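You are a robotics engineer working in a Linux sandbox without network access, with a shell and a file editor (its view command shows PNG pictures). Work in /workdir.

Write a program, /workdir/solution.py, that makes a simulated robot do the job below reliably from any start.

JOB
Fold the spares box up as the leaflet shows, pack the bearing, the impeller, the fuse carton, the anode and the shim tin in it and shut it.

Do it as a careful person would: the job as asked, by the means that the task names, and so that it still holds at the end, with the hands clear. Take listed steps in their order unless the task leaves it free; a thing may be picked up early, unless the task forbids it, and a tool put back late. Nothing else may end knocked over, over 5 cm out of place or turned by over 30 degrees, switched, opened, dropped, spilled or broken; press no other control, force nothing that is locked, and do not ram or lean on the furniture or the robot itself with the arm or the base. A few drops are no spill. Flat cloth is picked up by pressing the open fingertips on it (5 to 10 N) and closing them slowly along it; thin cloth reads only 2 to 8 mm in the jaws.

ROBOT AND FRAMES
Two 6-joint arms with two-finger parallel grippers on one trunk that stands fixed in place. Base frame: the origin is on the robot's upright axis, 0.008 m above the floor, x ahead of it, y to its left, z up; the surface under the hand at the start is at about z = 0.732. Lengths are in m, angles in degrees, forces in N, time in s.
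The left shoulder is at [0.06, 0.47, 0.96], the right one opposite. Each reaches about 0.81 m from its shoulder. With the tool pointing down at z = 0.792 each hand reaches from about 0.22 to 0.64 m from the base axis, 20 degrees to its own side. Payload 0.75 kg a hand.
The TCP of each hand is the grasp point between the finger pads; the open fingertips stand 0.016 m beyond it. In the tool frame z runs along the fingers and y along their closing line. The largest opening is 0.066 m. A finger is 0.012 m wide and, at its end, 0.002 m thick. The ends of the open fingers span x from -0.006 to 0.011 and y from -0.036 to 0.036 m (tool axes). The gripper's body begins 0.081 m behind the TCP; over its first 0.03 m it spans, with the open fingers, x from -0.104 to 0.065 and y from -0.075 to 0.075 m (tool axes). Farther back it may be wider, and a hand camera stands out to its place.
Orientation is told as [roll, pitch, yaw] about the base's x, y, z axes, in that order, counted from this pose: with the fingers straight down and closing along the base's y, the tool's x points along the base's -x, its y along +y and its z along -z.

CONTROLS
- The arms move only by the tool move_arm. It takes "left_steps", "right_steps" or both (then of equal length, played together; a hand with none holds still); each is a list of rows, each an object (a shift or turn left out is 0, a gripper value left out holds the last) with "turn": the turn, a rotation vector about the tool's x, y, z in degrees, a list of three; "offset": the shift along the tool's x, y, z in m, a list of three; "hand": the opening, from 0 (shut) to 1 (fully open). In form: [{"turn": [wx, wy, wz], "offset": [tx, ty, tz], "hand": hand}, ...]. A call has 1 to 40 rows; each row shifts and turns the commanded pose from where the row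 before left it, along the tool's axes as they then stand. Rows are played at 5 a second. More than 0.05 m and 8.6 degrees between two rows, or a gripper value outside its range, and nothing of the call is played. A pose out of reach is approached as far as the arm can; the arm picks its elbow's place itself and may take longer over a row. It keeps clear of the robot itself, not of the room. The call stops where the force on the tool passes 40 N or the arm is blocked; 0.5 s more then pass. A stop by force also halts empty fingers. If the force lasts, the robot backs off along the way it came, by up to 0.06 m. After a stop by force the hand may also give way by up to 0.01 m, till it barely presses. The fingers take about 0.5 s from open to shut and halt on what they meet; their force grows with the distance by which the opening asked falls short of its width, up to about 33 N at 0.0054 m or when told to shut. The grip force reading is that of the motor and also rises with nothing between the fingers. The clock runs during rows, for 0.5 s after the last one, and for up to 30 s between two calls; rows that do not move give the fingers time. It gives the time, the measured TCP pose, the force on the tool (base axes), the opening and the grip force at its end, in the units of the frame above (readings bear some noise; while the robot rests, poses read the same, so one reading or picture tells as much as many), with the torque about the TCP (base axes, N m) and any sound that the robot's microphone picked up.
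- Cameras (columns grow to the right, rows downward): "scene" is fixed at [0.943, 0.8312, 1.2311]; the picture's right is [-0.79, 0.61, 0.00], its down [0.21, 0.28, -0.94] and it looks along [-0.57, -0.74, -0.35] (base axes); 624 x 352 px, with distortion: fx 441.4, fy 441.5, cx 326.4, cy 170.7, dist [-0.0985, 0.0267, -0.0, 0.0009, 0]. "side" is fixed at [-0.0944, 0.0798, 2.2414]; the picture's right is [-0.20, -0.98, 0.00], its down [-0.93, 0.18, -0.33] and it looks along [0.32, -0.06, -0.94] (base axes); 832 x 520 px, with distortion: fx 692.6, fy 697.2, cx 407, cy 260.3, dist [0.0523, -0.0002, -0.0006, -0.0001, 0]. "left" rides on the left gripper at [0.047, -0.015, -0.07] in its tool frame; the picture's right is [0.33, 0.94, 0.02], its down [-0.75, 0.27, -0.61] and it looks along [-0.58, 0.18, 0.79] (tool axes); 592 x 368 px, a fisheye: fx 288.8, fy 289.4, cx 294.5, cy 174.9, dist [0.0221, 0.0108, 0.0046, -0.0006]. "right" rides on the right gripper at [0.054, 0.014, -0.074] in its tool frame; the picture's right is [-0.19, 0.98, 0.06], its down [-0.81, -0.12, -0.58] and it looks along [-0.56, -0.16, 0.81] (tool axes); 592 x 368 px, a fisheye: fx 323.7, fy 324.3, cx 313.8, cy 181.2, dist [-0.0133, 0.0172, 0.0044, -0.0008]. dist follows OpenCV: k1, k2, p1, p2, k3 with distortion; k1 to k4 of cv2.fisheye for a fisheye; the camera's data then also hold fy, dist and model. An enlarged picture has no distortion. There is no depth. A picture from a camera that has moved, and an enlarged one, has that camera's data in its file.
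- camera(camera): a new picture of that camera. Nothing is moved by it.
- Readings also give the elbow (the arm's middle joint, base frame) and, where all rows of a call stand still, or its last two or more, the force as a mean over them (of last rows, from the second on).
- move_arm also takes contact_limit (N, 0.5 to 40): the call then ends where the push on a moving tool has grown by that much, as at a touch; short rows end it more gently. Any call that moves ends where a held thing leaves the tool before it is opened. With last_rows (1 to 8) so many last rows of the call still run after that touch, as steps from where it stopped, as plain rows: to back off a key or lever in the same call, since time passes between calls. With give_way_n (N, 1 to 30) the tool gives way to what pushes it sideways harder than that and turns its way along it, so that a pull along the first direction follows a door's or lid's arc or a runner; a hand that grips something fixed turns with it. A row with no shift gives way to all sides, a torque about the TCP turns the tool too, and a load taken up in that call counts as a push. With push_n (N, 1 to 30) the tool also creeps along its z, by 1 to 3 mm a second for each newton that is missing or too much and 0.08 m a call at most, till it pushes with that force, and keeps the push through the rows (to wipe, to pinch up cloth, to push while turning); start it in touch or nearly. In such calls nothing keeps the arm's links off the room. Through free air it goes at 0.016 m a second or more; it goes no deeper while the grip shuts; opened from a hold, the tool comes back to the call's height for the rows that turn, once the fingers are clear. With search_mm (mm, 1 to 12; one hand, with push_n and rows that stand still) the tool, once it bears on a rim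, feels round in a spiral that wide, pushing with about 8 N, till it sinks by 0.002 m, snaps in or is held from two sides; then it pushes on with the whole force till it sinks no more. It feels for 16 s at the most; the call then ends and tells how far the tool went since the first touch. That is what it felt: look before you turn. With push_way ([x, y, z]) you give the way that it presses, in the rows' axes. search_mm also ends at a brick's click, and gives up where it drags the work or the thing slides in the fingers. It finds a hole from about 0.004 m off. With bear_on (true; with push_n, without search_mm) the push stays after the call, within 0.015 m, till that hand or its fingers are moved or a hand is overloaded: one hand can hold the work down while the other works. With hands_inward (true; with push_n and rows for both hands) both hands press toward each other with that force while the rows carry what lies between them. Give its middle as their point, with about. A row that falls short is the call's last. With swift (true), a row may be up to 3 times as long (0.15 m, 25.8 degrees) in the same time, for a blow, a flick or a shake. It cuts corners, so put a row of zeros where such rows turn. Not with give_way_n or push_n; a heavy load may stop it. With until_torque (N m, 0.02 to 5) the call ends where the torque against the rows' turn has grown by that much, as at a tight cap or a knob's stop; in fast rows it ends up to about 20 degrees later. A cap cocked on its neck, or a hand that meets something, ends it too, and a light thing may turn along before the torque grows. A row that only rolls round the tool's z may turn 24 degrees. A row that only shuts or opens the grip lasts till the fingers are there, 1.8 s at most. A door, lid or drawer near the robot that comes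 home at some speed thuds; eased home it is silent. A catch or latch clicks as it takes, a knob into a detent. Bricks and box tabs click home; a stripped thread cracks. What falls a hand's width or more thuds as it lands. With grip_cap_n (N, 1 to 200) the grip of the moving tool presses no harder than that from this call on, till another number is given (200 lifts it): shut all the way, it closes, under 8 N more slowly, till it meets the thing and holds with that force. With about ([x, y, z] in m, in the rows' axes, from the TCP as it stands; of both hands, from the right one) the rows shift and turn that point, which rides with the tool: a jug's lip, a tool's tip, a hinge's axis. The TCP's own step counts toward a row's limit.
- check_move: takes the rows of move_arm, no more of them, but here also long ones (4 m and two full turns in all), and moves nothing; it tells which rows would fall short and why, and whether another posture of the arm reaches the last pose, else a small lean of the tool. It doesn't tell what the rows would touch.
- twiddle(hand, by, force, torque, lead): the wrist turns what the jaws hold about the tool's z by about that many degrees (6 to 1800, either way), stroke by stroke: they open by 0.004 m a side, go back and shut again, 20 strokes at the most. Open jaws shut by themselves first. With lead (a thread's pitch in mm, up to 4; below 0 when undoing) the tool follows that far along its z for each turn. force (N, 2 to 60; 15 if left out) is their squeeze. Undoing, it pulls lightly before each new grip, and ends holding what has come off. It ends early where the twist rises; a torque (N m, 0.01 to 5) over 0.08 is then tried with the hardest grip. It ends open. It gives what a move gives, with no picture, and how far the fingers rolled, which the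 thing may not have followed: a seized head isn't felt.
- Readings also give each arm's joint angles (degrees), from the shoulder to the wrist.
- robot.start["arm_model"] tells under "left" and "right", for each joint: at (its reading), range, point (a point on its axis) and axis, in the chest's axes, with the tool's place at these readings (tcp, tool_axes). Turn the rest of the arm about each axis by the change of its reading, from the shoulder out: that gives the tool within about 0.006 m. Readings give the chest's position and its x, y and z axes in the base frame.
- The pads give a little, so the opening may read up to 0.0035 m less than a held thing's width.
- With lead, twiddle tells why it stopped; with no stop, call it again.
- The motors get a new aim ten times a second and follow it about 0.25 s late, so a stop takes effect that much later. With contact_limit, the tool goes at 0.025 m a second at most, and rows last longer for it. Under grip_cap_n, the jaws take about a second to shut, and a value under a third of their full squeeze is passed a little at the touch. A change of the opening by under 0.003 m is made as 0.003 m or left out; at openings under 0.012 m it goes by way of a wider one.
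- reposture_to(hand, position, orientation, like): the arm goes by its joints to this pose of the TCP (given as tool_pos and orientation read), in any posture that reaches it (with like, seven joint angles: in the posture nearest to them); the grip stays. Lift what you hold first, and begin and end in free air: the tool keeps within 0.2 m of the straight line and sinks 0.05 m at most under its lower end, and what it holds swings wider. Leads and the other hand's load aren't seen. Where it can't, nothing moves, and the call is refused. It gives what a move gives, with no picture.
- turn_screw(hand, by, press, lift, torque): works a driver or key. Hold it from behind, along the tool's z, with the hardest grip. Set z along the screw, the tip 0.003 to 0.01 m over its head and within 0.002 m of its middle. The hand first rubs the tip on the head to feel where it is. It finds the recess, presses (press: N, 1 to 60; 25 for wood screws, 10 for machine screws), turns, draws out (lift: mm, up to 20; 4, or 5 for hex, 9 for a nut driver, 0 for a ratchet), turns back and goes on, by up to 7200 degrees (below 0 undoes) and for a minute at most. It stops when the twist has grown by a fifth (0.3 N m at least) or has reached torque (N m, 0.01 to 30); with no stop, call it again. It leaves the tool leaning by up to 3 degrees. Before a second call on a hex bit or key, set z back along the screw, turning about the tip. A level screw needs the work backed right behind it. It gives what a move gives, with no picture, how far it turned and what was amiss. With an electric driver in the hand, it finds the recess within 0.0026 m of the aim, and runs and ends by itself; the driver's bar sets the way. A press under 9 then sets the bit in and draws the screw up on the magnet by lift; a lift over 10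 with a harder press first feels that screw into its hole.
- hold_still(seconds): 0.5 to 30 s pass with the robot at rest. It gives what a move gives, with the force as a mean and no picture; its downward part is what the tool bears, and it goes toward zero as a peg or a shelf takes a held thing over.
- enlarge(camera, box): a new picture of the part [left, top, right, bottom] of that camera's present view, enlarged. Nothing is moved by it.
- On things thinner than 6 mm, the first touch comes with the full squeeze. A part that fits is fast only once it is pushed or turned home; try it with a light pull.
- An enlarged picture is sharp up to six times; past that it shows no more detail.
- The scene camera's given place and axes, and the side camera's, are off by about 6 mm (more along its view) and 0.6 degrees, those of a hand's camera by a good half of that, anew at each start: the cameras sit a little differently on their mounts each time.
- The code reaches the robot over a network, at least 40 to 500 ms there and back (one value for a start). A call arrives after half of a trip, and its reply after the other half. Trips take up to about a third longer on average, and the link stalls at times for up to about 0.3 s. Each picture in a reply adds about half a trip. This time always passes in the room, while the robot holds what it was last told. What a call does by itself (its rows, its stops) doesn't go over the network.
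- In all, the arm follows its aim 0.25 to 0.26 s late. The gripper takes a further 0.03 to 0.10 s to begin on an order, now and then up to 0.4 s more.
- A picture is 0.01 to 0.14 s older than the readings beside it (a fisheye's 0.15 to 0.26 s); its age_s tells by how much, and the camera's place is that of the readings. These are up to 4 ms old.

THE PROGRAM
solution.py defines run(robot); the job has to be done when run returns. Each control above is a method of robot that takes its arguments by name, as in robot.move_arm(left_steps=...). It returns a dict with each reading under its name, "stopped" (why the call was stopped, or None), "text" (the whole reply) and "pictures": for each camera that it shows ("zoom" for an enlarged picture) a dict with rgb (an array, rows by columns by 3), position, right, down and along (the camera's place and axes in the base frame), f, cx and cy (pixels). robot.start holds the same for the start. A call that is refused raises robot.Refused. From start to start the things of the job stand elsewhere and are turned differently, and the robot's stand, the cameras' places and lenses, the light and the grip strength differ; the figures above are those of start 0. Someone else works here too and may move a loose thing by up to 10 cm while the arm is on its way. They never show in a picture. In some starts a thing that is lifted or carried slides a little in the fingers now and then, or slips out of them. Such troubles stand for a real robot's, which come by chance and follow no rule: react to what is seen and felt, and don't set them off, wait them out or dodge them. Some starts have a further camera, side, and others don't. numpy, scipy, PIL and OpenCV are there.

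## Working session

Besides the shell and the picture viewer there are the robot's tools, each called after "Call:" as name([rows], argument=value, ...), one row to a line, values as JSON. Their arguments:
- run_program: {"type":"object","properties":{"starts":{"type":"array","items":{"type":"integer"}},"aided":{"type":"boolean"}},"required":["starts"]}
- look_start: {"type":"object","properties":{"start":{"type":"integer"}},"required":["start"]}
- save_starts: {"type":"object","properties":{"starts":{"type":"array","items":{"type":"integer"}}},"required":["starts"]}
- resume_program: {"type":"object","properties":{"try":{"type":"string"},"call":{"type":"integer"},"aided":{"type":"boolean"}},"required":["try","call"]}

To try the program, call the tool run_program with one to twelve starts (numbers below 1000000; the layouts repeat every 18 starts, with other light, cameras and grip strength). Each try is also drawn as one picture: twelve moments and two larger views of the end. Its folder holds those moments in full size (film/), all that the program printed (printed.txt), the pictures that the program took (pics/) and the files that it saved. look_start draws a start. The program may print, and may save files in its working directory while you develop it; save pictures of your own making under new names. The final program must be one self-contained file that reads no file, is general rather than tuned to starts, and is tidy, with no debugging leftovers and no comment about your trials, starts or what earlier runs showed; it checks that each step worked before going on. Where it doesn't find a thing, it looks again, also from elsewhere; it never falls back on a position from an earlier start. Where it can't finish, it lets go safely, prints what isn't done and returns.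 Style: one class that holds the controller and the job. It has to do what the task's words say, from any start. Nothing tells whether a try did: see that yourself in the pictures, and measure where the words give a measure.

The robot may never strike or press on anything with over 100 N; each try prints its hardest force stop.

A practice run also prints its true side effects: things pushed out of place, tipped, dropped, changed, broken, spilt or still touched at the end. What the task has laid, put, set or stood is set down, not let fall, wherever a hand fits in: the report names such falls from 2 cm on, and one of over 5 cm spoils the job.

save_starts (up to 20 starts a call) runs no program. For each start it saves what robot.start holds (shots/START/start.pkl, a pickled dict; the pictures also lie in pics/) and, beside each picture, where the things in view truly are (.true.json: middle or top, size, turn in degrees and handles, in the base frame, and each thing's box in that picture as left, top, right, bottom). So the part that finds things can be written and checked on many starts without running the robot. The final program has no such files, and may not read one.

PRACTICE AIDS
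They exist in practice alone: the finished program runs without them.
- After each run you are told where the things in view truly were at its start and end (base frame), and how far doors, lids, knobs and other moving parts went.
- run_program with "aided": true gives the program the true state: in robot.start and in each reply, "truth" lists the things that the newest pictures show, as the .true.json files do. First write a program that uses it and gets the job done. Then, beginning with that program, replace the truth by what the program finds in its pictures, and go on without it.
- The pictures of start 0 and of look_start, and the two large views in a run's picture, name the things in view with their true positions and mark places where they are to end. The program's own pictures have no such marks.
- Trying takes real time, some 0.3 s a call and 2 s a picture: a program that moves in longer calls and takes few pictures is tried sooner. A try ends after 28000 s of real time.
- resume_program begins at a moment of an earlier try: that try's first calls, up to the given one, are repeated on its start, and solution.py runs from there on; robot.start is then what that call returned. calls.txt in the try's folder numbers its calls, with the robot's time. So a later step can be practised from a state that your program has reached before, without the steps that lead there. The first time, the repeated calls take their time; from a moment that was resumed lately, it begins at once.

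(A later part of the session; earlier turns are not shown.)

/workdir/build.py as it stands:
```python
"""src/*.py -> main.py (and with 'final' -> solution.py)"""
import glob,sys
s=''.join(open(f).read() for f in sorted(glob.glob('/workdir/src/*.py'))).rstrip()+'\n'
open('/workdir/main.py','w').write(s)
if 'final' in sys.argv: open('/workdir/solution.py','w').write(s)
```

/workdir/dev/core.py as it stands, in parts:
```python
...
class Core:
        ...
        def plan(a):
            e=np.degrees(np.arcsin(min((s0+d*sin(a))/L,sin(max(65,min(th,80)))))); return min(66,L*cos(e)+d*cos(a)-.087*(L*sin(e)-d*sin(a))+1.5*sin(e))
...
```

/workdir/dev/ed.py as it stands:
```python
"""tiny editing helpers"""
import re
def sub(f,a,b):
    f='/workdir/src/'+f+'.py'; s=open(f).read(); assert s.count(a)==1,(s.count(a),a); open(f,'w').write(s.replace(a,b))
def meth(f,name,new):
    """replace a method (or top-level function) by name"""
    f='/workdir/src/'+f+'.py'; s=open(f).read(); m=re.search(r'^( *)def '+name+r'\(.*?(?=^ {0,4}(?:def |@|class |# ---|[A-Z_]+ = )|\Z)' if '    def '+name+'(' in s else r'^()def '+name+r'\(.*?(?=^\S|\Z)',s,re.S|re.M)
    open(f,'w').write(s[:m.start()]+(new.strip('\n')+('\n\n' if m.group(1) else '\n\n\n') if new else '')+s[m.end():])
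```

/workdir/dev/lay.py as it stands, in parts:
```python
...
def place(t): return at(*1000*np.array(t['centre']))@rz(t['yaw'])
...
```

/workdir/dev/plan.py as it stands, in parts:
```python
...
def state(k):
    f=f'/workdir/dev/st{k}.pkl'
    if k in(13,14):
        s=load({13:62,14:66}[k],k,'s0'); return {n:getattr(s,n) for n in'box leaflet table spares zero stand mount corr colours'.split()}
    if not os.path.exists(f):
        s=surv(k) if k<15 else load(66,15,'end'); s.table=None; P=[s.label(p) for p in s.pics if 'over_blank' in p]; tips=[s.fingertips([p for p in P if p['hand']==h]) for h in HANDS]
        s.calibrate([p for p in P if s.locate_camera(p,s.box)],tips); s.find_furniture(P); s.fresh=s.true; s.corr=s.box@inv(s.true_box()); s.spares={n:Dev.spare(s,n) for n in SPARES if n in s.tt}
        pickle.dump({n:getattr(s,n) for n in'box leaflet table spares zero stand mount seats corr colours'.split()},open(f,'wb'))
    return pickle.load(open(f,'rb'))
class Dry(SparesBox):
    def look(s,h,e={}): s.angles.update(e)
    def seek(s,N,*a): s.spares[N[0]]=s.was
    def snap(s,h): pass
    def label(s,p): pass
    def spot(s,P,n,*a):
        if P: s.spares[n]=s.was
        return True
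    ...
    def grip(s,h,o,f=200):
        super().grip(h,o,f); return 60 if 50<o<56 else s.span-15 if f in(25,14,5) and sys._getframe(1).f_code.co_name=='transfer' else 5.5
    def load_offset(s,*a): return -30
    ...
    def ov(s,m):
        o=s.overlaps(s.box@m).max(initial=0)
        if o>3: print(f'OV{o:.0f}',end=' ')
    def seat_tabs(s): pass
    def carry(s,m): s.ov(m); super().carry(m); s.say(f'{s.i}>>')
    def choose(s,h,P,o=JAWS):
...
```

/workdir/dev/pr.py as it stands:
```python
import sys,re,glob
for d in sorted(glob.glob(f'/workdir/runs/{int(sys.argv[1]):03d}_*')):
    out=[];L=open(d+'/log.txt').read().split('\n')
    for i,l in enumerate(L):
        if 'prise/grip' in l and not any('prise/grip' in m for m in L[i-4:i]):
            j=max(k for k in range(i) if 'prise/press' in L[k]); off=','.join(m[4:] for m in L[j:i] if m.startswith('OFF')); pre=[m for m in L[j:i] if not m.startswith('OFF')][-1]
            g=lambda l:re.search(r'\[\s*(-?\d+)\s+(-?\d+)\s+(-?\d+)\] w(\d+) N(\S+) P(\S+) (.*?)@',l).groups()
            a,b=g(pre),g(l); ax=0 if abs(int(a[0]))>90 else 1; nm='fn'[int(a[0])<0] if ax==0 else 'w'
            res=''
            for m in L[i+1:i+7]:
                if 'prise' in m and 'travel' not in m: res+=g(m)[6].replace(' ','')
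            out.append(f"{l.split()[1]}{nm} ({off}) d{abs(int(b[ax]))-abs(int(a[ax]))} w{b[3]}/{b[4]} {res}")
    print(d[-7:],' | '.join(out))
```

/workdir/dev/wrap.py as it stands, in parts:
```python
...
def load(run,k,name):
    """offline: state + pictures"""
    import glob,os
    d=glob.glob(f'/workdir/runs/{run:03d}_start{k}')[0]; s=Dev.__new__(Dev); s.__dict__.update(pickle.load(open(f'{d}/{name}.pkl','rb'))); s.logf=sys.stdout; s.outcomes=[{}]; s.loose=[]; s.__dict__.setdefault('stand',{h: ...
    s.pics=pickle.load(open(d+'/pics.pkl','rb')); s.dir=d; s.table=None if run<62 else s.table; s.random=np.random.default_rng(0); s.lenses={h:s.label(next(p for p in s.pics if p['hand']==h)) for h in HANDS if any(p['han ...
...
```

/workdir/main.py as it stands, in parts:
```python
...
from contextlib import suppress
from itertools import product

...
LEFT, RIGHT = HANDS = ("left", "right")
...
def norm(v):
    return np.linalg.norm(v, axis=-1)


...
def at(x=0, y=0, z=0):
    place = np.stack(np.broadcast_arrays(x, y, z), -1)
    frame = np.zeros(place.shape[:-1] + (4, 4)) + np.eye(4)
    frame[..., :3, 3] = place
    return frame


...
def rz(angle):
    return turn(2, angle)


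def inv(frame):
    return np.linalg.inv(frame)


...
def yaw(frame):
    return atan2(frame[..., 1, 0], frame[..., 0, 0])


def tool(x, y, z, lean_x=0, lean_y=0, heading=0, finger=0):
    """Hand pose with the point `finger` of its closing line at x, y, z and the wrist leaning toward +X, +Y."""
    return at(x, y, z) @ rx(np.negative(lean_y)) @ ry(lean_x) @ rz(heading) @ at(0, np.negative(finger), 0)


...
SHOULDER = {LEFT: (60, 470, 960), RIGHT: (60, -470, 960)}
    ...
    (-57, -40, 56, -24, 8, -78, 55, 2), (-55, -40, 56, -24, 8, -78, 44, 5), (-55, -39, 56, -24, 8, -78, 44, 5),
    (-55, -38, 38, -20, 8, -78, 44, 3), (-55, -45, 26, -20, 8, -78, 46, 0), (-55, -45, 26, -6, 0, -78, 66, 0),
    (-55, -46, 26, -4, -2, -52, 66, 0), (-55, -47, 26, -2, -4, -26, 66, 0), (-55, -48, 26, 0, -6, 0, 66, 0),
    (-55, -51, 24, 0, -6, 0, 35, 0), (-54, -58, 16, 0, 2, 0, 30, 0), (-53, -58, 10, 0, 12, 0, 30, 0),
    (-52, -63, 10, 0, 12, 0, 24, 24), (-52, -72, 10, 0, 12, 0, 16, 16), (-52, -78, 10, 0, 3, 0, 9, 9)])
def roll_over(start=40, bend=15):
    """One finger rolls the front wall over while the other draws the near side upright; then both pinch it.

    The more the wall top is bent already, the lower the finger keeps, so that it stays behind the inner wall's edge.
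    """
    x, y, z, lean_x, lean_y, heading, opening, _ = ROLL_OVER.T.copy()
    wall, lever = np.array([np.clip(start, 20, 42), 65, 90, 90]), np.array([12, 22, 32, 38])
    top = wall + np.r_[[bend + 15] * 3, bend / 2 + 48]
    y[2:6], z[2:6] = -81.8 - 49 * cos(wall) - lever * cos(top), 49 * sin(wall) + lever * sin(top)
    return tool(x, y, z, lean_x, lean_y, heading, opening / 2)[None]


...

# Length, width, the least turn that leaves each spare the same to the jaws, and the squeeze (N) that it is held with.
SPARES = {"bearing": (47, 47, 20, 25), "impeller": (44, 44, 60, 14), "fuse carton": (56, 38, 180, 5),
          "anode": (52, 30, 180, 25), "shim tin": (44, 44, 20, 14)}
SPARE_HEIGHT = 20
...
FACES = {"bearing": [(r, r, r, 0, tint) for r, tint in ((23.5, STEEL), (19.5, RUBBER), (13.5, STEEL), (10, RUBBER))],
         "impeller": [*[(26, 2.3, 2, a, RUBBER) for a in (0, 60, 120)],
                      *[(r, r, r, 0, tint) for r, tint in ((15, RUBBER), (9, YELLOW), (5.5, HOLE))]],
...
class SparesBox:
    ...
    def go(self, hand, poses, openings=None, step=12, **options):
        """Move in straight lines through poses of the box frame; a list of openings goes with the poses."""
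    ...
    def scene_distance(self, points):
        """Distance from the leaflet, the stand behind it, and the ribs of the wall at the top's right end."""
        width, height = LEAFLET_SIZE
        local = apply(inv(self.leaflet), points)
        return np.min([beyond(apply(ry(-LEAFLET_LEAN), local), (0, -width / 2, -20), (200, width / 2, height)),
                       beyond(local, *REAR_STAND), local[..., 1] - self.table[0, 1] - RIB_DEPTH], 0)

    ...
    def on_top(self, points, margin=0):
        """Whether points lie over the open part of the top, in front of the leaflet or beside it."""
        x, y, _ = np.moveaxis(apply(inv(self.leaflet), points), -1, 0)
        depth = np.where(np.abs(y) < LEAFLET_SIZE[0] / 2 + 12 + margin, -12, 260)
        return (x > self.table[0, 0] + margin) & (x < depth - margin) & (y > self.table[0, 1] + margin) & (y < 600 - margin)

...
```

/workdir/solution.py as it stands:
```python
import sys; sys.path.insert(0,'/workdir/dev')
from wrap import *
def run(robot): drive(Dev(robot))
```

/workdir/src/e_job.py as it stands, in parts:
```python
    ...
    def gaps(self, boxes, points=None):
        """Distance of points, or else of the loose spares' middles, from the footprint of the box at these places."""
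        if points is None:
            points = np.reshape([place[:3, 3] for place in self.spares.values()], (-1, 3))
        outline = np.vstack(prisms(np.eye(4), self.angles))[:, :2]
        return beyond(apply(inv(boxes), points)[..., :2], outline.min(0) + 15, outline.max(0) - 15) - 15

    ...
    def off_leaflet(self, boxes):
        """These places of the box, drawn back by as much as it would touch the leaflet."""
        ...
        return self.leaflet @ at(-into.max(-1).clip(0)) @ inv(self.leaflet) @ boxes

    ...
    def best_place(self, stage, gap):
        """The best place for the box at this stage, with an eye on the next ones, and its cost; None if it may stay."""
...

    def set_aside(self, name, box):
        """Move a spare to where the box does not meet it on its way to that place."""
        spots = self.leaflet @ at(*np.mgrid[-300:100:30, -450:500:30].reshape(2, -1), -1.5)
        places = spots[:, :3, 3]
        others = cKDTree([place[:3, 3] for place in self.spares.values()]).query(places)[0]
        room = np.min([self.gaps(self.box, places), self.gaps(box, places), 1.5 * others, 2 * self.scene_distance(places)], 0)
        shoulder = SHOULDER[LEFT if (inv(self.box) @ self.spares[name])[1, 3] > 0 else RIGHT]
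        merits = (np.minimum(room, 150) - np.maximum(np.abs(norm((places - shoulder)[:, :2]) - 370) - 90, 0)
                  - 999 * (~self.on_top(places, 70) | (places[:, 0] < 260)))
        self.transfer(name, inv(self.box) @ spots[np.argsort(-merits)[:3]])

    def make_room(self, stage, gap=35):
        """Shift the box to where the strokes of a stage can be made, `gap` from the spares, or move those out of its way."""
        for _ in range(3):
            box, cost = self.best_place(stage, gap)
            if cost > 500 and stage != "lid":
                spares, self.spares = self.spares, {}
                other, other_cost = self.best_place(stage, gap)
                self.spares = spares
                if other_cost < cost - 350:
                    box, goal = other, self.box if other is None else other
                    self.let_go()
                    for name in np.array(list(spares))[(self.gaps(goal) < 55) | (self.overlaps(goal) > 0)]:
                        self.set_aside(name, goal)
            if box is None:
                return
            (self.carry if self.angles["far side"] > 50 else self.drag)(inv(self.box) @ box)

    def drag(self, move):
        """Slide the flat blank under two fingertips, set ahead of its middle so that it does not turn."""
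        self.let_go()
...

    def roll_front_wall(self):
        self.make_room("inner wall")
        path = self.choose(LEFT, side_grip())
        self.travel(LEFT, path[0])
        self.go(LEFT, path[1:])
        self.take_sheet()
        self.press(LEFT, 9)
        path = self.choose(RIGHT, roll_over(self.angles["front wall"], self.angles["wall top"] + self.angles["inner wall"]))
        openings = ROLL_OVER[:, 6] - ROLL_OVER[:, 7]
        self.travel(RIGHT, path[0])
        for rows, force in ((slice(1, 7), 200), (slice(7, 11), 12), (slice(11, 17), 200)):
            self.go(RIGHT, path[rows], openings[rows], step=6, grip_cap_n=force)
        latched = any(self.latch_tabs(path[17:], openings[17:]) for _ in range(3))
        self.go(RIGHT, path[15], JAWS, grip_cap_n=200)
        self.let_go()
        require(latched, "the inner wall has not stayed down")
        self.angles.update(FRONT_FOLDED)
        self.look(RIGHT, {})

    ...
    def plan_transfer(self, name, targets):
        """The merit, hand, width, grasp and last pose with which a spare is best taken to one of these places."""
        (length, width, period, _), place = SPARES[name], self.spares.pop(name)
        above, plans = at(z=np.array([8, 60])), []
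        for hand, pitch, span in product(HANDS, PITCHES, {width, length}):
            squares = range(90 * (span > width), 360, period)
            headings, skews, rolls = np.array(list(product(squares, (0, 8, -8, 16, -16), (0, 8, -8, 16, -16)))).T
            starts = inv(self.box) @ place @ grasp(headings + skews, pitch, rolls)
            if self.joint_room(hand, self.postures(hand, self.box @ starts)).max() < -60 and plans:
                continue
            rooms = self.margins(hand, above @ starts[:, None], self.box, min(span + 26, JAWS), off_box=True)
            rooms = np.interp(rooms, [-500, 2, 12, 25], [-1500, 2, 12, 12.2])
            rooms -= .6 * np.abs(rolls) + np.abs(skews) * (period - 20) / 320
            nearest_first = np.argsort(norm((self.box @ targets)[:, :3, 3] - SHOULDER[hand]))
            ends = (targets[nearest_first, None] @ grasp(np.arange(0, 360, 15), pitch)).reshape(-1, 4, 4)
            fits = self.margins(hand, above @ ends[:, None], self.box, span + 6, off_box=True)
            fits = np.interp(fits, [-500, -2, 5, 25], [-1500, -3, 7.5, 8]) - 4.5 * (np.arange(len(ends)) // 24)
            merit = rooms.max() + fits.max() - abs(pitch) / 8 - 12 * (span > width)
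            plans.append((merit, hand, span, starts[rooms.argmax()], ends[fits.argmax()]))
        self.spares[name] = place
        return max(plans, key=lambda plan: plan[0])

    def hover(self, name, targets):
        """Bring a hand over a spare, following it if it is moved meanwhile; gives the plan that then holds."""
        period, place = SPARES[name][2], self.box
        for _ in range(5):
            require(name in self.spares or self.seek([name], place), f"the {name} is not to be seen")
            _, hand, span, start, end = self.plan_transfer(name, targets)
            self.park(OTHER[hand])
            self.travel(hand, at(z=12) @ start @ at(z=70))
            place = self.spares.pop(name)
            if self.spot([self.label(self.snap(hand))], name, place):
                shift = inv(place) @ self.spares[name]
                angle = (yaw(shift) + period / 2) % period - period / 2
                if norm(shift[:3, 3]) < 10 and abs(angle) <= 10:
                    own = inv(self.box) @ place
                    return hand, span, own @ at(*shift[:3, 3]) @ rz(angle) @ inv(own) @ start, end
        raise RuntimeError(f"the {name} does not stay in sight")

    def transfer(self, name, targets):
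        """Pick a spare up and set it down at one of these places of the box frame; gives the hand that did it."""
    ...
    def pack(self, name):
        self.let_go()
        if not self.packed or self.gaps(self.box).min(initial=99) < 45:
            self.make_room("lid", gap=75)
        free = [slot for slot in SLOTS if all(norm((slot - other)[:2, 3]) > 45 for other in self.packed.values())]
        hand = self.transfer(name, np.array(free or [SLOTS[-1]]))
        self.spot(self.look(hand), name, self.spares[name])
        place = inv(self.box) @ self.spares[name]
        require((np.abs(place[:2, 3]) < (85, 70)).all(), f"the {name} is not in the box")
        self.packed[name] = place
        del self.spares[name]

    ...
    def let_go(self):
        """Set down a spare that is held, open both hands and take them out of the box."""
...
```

View /tmp/m.png

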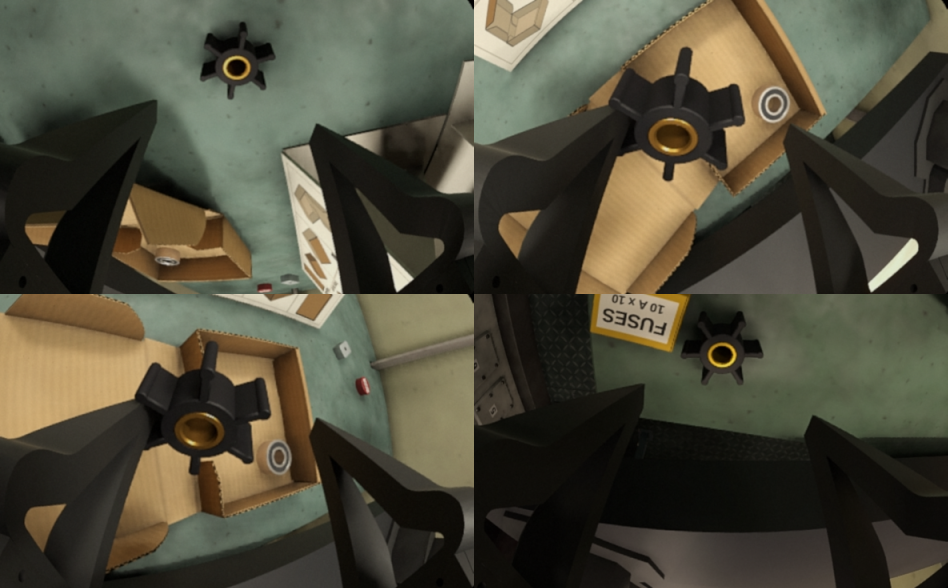

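```bash
cd /workdir/dev && cat > /tmp/e.py <<'E'
import sys; sys.path.insert(0,'/workdir/dev')
from ed import *
sub('a_strokes','"impeller": (44, 44, 60, 14)','"impeller": (52, 52, 60, 10)')
sub('a_strokes','for a in (0, 60, 120)]','for a in (30, 90, 150)]')
sub('a_strokes','''that it is held with.
''','''that it is held with.
# The impeller is taken by the tips of two vanes, since a finger jams between vanes.
''')
sub('e_job','np.abs(skews) * (period - 20) / 320','.6 * np.abs(skews) * (period > 20)')
meth('e_job','overlaps','''    def passing_gaps(self, boxes, points=None):
        """The least such distance while the box is on its way to these places."""
        move = inv(self.box) @ boxes
        stages = [self.box @ at(share * move[..., 0, 3], share * move[..., 1, 3]) @ rz(share * yaw(move))
                  for share in (.25, .5, .75, 1)]
        return self.gaps(self.off_leaflet(np.array(stages)), points).min(0)

    def overlaps(self, boxes):
        """How deeply the box would run into each spare on its way to these places."""
        return np.maximum(np.minimum(self.gaps(self.box), 20) - self.passing_gaps(boxes), 0)
''')
meth('e_job','set_aside','''    def set_aside(self, name, box):
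        """Move a spare to where the box does not meet it on its way to that place."""
        spots = self.leaflet @ at(*np.mgrid[-320:220:20, -460:560:20].reshape(2, -1), -1.5)
        places = spots[:, :3, 3]
        others = [norm(places - place[:3, 3]) - 15 for other, place in self.spares.items() if other != name]
        room = np.min([self.gaps(self.box, places), self.passing_gaps(box, places), self.scene_distance(places), *others], 0)
        reach = norm((places - SHOULDER[LEFT if (inv(self.box) @ self.spares[name])[1, 3] > 0 else RIGHT])[:, :2])
        merits = (np.interp(room, [-200, 60, 150], [-200, 60, 90]) - np.interp(reach, [200, 290, 470, 620, 680], [99, 0, 0, 25, 99])
                  - 999 * (~self.on_top(places, 55) | (places[:, 0] < 250)))
        self.transfer(name, inv(self.box) @ spots[np.argsort(-merits)[:3]])
''')
meth('e_job','make_room','''    def make_room(self, stage, gap=35):
        """Shift the box to where the strokes of a stage can be made, `gap` from the spares, or move those out of its way."""
        moved = set()
        for _ in range(4):
            box, cost = self.best_place(stage, gap)
            if cost > 500 and stage != "lid" and not moved:
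                spares, self.spares = self.spares, {}
                goal, goal_cost = self.best_place(stage, gap)
                self.spares, goal = spares, self.box if goal is None else goal
                if goal_cost < cost - 350:
                    self.let_go()
                    moved = list(compress(spares, (self.gaps(goal) < 55) | (self.overlaps(goal) > 0)))
                    for name in moved:
                        self.set_aside(name, goal)
                    continue
            if box is None:
                return
            (self.carry if self.angles["far side"] > 50 else self.drag)(inv(self.box) @ box)
'''.replace('moved = set()','moved = []'))
sub('a_head','from itertools import product','from itertools import compress, product')
sub('e_job','''            if self.spot([self.label(self.snap(hand))], name, place):
''','''            pictures = [self.label(self.snap(hand))]
            for other, known in self.spares.items():
                if norm((known - place)[:2, 3]) < 180:
                    self.spot(pictures, other, known)
            if self.spot(pictures, name, place):
''')
sub('e_job','''        self.spot(self.look(hand), name, self.spares[name])
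''','''        if not self.spot(self.look(hand), name, self.spares[name]):
            self.seek([name], self.box)
''')
E
python3 /tmp/e.py; cd ..; python3 build.py; python3 - <<'E'
f='/workdir/dev/plan.py'; s=open(f).read()
s=s.replace("if P: s.spares[n]=s.was","if P and n not in s.spares: s.spares[n]=s.was")
s=s.replace("    def seat_tabs(s): pass","    def seat_tabs(s): pass\n    def set_aside(s,n,b): super().set_aside(n,b); print('->',*(inv(s.leaflet)@s.spares[n])[:2,3].round().astype(int),end='; ')")
open(f,'w').write(s)
E
dev/dry2 20 4 8 12 14 0 7 5 13; cat > /tmp/a.py <<'E'
import sys; sys.path.insert(0,'/workdir/dev')
from wrap import *
for k in (0,2,3,4,5,6,7,8): print(k,load(69,k,'s0').table.ravel(),end=' ')
E
python3 /tmp/a.py
```

```text
4: 330 -87 2 g29 l7 aL20 -> -20 540; sL19 -> 80 540; [2r -2] 2>> 385 21 -11 g67 l13 4>> 379 21 3 g49 l6 6>> 392 42 -1 g34 l5 14>> 360 -6 9 g166 l20 bR20 iR20 !! 15 ot in the jaws fR20 aL20 sL20 T768 cpu35
8: 251 -145 -4 g58 l40 1> 286 -127 -4 g38 l13 iL19 !! 2 ot in the jaws iL19 !! 4 ot in the jaws 5>> 333 -122 -2 g28 l7 iL20 !! 6 ot in the jaws 9>> 328 -126 -14 g34 l16 [9l 1] 14>> 325 -136 0 g112 l18 bR20 iL19 !! 15 ot in the jaws fL15 aR20 sR20 T670 cpu47
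12: 371 -60 36 g20 l53 bL20 -> 200 540; fR19 -> -280 -340; 1> 405 -31 36 g114 l13 [1l -1] 2>> 383 -50 21 g94 l12 9>> 432 -149 20 g117 l7 11>> 420 -79 20 g148 l31 12>> 411 -84 6 g173 l40 bL18 iR10 !! 15 ot in the jaws fR13 aL17 sR20 T821 cpu52
14: 349 -218 30 g42 l-4 [1r -3] 2>> 351 -206 28 g37 l14 4>> 356 -184 30 g30 l4 6>> 356 -185 30 g29 l36 bL20 -> -60 520; sL20 -> -200 480; 9>> 360 -168 0 g118 l11 14>> 321 -135 -3 g152 l80 bL18 iR20 !! 15 ot in the jaws fR20 aR20 sL13 T841 cpu50
0: 318 -247 -1 g16 l14 1> 341 -67 -1 g37 l13 2>> 390 -69 -12 g44 l16 4>> 387 -68 2 g34 l5 6>> 390 -74 5 g35 l6 12>> 370 -93 1 g99 l26 bL-3 iR20 !! 15 ot in the jaws fR17 aR17 sL13 T798 cpu30
7: 348 -158 2 g56 l1 1> 339 -96 2 g37 l12 [2r -0] 2>> 393 -93 -2 g29 l4 3>> 358 -93 3 g35 l25 6>> 375 -88 10 g37 l16 12>> 357 -108 -1 g84 l42 bL18 iL14 !! 15 ot in the jaws fR20 aR15 sR20 T777 cpu31
5: 363 -233 7 g7 l20 1> 361 -201 7 g39 l19 2>> 358 -196 24 g73 l23 8>> 403 -124 18 g35 l5 12>> 361 -116 -12 g35 l37 bR18 iL16 !! 15 ot in the jaws fL18 aR20 sR20 T747 cpu28
13: 337 -234 -3 g62 l53 1> 378 -178 -3 g28 l16 2>> 369 -171 22 g115 l21 9>> 353 -175 1 g31 l56 12>> 331 -131 -5 g55 l102 bR20 iL14 !! 15 ot in the jaws fR17 aR18 sL18 T759 cpu29
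0 [-370. -515.  195.  605.] 2 [-345. -495.  195.  615.] 3 [-350.3 -535.   195.   580. ] 4 [-335. -565.  190.  555.] 5 [-350. -535.  180.  580.] 6 [-350. -505.  195.  620.] 7 [-350. -540.  190.  575.] 8 [-350. -540.  195.  575.] 
```

```bash
cd /workdir/dev && sed -i 's/f in(25,14,5)/f in(25,14,10,5)/' plan.py && cat > /tmp/e.py <<'E'
import sys; sys.path.insert(0,'/workdir/dev')
from ed import *
sub('d_look','''        return (x > self.table[0, 0] + margin) & (x < depth - margin) & (y > self.table[0, 1] + margin) & (y < 600 - margin)''','''        (front, right), (_, left) = self.table
        return np.min([x - front, depth - x, y - right, left - y], 0) > margin''')
E
python3 /tmp/e.py; cd ..; python3 build.py; dev/dry2 20 4 8;  dev/lg 69 4 0 9999 | sed -n '/MARK s5/,/FAIL 6/p' | grep -v "latch_tabs/grip" | sed 's/roll_front_wall/R/' | cut -c1-100
```

```text
4: 330 -87 2 g29 l7 aL19 -> 120 480; sL18 -> 120 400; [2r -2] 2>> 385 21 -11 g66 l13 4>> 379 21 3 g132 l6 6>> 394 49 -3 g93 l6 14>> 358 -5 10 g213 l21 bR20 iR20 !! 15 as slipped out fR20 aL17 sL18 T785 cpu31
8: 251 -145 -4 g58 l40 1> 286 -127 -4 g38 l13 iL18 !! 2 as slipped out iL19 !! 4 as slipped out 5>> 333 -122 -2 g28 l7 iL19 !! 6 as slipped out 9>> 328 -126 -14 g34 l16 [9l 1] 14>> 325 -136 0 g112 l18 bR20 iL19 !! 15 as slipped out fL15 aR20 sR20 T720 cpu44
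MARK s5 312 t=911 real=890
313 l carry/travel [-106 45 91] w66 N0 P1 @-6,1,-1,1
314 l make_room/carry [-98 46 28] w66 N0 P2
315 l take_sheet/grip [-96 44 29] w2 N27 P1 ns89 @-3,2,-1,1
317 l make_room/carry [-103 74 29] w2 N27 P3 @-11,32,-1,2
318 l carry/grip [-97 47 29] w50 N0 P3 ns82 @-7,2,-1,0
325 LOOK q0.96 1s [1 0 0] fw39/40 wt16/17 iw9/4 fs76/76 ns83/82
326 l R/travel [106 45 91] w66 N0 P0 @-5,1,-1,0
327 l R [96 45 29] w66 N0 P3
328 l take_sheet/grip [95 45 28] w2 N27 P1 fs89 @-8,-0,-1,-1
329 l R/press [95 45 28] w2 N27 P13
331 r R [-86 -77 65] w66 N0 P6 iw8 wt31 fw91
332 r R [-85 -51 50] w66 N0 P8 nfe99 ns83 iw18 wt58 ffe111
333 r R [-81 -40 37] w42 N3 P4 nfe97 ns92 iw31 wt69 ffe96
334 r R [-55 -68 25] w34 N5 P3 nfe92 wt96 iw33 ns90 ffe90 @-6,-1,-1,0 (lost)
335 l R [96 44 28] w2 N27 P12
336 r R [-55 -68 25] w34 N4 P3
337 r R/latch_tabs [-55 -69 26] w30 N5 P12 wt98 iw43 @-6,2,-1,-1 (lost)
338 l R/latch_tabs [97 46 28] w2 N27 P12
339 r R/latch_tabs [-54 -69 26] w30 N4 P12 (lost)
340 l R/latch_tabs [97 45 28] w2 N27 P12 (lost)
341 r R/latch_tabs [-54 -69 26] w30 N4 P12
342 l R/latch_tabs [97 46 28] w2 N28 P12
343 r R/latch_tabs [-54 -69 26] w30 N4 P12
344 r R/latch_tabs [-53 -70 27] w20 N26 P15 iw59 @-4,4,-1,-2
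345 r R/latch_tabs [-50 -75 28] w17 N17 P15 @-2,2,-1,0
348 r R/latch_tabs [-49 -75 26] w19 N6 P17 @-3,0,-1,0
351 r R/latch_tabs [-53 -69 27] w29 N3 P15 nfe92 wt91 fw91 ffe93 @-4,1,-1,-1
352 r R/latch_tabs [-53 -70 27] w19 N27 P14 iw68 @-4,5,-1,-2
353 r R/latch_tabs [-50 -74 29] w16 N19 P15 nfe90 iw70 fw89 ffe90 @-3,3,-1,-1
356 r R/latch_tabs [-49 -75 24] w18 N5 P16
359 r R/latch_tabs [-52 -69 27] w31 N4 P14 nfe93 wt84 fw91 ffe92 @-5,1,-1,-1
360 r R/latch_tabs [-52 -70 27] w19 N27 P13 wt87 iw73 @-4,5,-1,-2
361 r R/latch_tabs [-50 -74 29] w14 N16 P13 nfe90 wt80 iw87 fw89 ffe90
364 r R/latch_tabs [-49 -76 23] w15 N5 P15 @-4,2,-1,-1
367 r R [-52 -76 35] w66 N0 P11 nfe88 iw51 wt57 fw63 ns83
368 l let_go/grip [96 43 27] w26 N0 P0 fs79 fw56 @-5,3,-1,0
370 r let_go/rise [-51 -76 89] w66 N0 P11 fs76 fw52
FAIL 6 the inner wall has not stayed down
```

```bash
cd /workdir/dev && sed -i 's/s.span-15 if/s.span-15 if/; s/return 60 if 50<o<56 else/return 60 if 50<o<56 else/' plan.py && cat > /tmp/e.py <<'E'
import sys; sys.path.insert(0,'/workdir/dev')
from ed import *
sub('a_strokes','''    (-55, -38, 38, -20, 8, -78, 44, 3), (-55, -45, 26, -20, 8, -78, 46, 0), (-55, -45, 26, -6, 0, -78, 66, 0),
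    (-55, -46, 26, -4, -2, -52, 66, 0), (-55, -47, 26, -2, -4, -26, 66, 0), (-55, -48, 26, 0, -6, 0, 66, 0),
    (-55, -51, 24, 0, -6, 0, 35, 0), (-54, -58, 16, 0, 2, 0, 30, 0),''','''    (-55, -37, 38, -20, 8, -78, 44, 3), (-55, -42, 24, -20, 8, -78, 46, 0), (-55, -42, 24, -6, 0, -78, 66, 0),
    (-55, -43, 24, -4, -2, -52, 66, 0), (-55, -43, 23, -2, -4, -26, 66, 0), (-55, -44, 22, 0, -6, 0, 66, 0),
    (-55, -47, 19, 0, -6, 0, 39, 0), (-54, -54, 13, 0, 2, 0, 33, 0),''')
sub('a_strokes','''    return tool(x, y, z, lean_x, lean_y, heading, opening / 2)[None]''','''    if bend > 75:
        y[:6], z[:6] = (-85, -80, -72, -58, -46, -42), (115, 75, 54, 52, 52, 54)
    return tool(x, y, z, lean_x, lean_y, heading, opening / 2)[None]''')
sub('a_strokes','''behind the inner wall's edge.
''','''behind the inner wall's edge.
    An inner wall that already lies over like a roof is drawn along from above.
''')
sub('e_job','for _ in range(3))\n        self.go(RIGHT, path[15]','for _ in range(7))\n        self.angles.update({"front wall": 52, "wall top": 57, "inner wall": 44})\n        self.go(RIGHT, path[15]')
E
python3 /tmp/e.py; cd ..; python3 build.py; dev/lg 69 2 0 9999 | grep -B7 -A1 -m1 "FAIL 2" | cut -c1-110;  dev/lg 69 6 0 9999 | sed -n '/MARK s0/,/MARK s1 /p' | grep "LOOK\|FAIL" | cut -c1-70; python3 dev/pr.py 69 | cut -c1-130 | grep "^6\| 6 " | head -12
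```

```text
MARK s1 130 t=438 real=410
131 r prise/travel [-115 -61 58] w66 N0 P0 @4,-0,-3,1
133 r prise/press [-119 -61 -3] w66 N0 P23
134 r prise/press [-119 -61 -3] w66 N0 P26
OFF -37
136 r prise/grip [-116 -61 -2] w60 N11 P26
137 r fold_side/prise [-109 -61 16] w47 N0 P16 ns21 @7,0,-3,1 stopped in row 10 40 N
FAIL 2 stopped in row 10 40 N
146 LOOK q0.94 1s [1 0 0] ns2/21 nfe-0/0 nbe4/0
76 LOOK q0.96 0s [1 -1 0] fs-0/0
96 LOOK q0.96 0s [0 -1 0] fs-1/0
116 LOOK q0.90 0s [0 -1 0] fs-1/0
130 LOOK q0.89 1s [0 -1 0] fs-1/0
148 LOOK q0.89 0s [0 -1 0] fs2/3
162 LOOK q0.88 0s [0 -1 0] fs2/3
FAIL 1 the far side does not come off the top
169 LOOK q0.90 1s [0 -1 0] fs2/3 ffe0/0 fbe-0/0
FAIL 1 stopped in row 8 47 N
188 LOOK q0.91 1s [0 -1 0] fs7/7 ffe-0/0 fbe0/0
205 LOOK q0.97 0s [0 -1 0] fs25/25
226 LOOK q0.95 0s [1 -1 0] fs76/76 ffe0/-1 fbe-1/-1Traceback (most recent call last):
  File "/workdir/dev/lg", line 15, in <module>
    print(l[:140])
    ~~~~~^^^^^^^^^
BrokenPipeError: [Errno 32] Broken pipe
```

```bash
cd /workdir; dev/lg 69 6 77 200 'prise|OFF|Trouble' | sed 's/fold_side\///; s/prise/p/' | cut -c1-60 | awk '{printf "%s; ", $0} END{print ""}' | sed 's/; OFF / O/g' | cut -c1-2300; for k in 0 2 3 4 5 6 7 8; do dev/lg 69 $k 0 9999 'LOOK|MARK' | awk '/MARK s5/{exit} /LOOK/ && NF==8 {printf "%s ", $8}'; echo; done; for k in 1 9 14 15 16 17; do dev/lg 67 $k 0 9999 'LOOK|MARK' 2>/dev/null | awk '/MARK s5/{exit} /LOOK/ && NF==8 {printf "%s ", $8}'; echo; done
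```

```text
79 r p/press [115 -29 -1] w64 N0 P24; 80 r p/press [116 -29 -2] w64 N0 P24; 81 r p/press [116 -29 -2] w64 N0 P28 O23 O21 O23 O-55; 86 r p/grip [114 -29 -2] w61 N10 P25; 87 r p [104 -28 14] w46 N0 P23 @3,7,-1,1; 88 r p/grip [103 -28 16] w50 N0 P-1 @1,7,-1,1; 89 r p [117 -28 3] w64 N1 P3 @3,6,-1,1; 99 r p/press [116 -28 -2] w64 N0 P22; 100 r p/press [115 -28 -2] w64 N0 P27 O36 O25 O24 O-53; 105 r p/grip [114 -28 -2] w62 N10 P23; 107 r p/grip [103 -27 16] w50 N0 P-2 @2,8,-1,0; 108 r p [118 -29 2] w64 N1 P3 @4,6,-1,0; 117 r p/travel [116 -60 59] w64 N0 P3 @1,7,-1,0; 119 r p/press [114 -59 -1] w64 N0 P24; 120 r p/press [114 -59 -1] w64 N0 P26 O16; 122 r p/grip [117 -59 -2] w55 N0 P23; 123 r p/grip [114 -59 -2] w61 N1 P2; 133 r p/press [115 -29 -1] w65 N0 P26 O35 O19 O18 O-46; 138 r p/grip [114 -29 -2] w62 N11 P17; 139 r p [104 -28 15] w48 N0 P18 fs3 @3,6,-1,0; 140 r p/grip [105 -28 16] w52 N0 P-1; 151 r p/press [115 -28 -2] w64 N0 P21; 152 r p/press [115 -28 -2] w64 N0 P27 O13; 154 r p/grip [119 -28 -2] w54 N0 P21; 155 r p/grip [116 -28 -2] w62 N2 P-2 @1,7,-1,-0; 172 r p/press [116 -29 -1] w64 N0 P17; 173 r p/press [116 -29 -2] w63 N0 P28 O51 O28 O23 O-55; 178 r p/grip [115 -29 -2] w60 N11 P25; 179 r p [114 -27 13] w61 N0 P-30 fs7 stopped in row 8 47 N; 191 r p/press [114 -30 -2] w65 N0 P28 O28 O18 O18; 195 r p/grip [115 -29 -2] w62 N11 P24; 196 r p [107 -30 16] w49 N7 P19 fs52 @-2,8,-1,0; 197 r p/grip [105 -30 17] w53 N0 P0 fs25 @-6,7,-1,-1; 
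fs-1/0 fs5/6 fs25/24 ns15/15 wt9/9 fw42/41 
fs17/16 ns9/21 wt6/6 wt12/12 fw41/41 
fs21/20 ns20/20 wt2/3 wt13/12 fw44/43 
fs-1/0 fs-1/0 fs-1/0 fs18/18 ns21/20 wt5/5 wt12/9 fw43/40 
fs21/20 ns22/20 wt7/7 wt11/10 fw44/41 
fs-0/0 fs-1/0 fs-1/0 fs-1/0 fs2/3 fs2/3 fs25/25 ns19/19 wt6/5 wt13/11 fw44/40 
fs0/0 fs-0/0 fs0/0 fs18/18 ns-0/0 ns18/18 wt8/7 wt14/10 fw42/41 
fs-1/0 fs21/21 ns21/19 wt4/4 wt8/7 wt13/11 fw41/40 
fs18/17 ns19/18 wt6/4 wt13/10 fw44/41 
fs-0/0 fs-1/0 fs-1/-0 fs19/19 ns3/3 ns19/18 wt8/8 fw43/40 
fs-0/0 fs1/0 fs18/17 ns0/0 ns14/14 wt9/9 fw42/41 
fs18/18 ns18/19 
fs20/20 ns20/19 
fs0/0 fs1/1 fs15/15 ns19/19 wt2/1 wt5/5 wt12/11 fw43/41 
```

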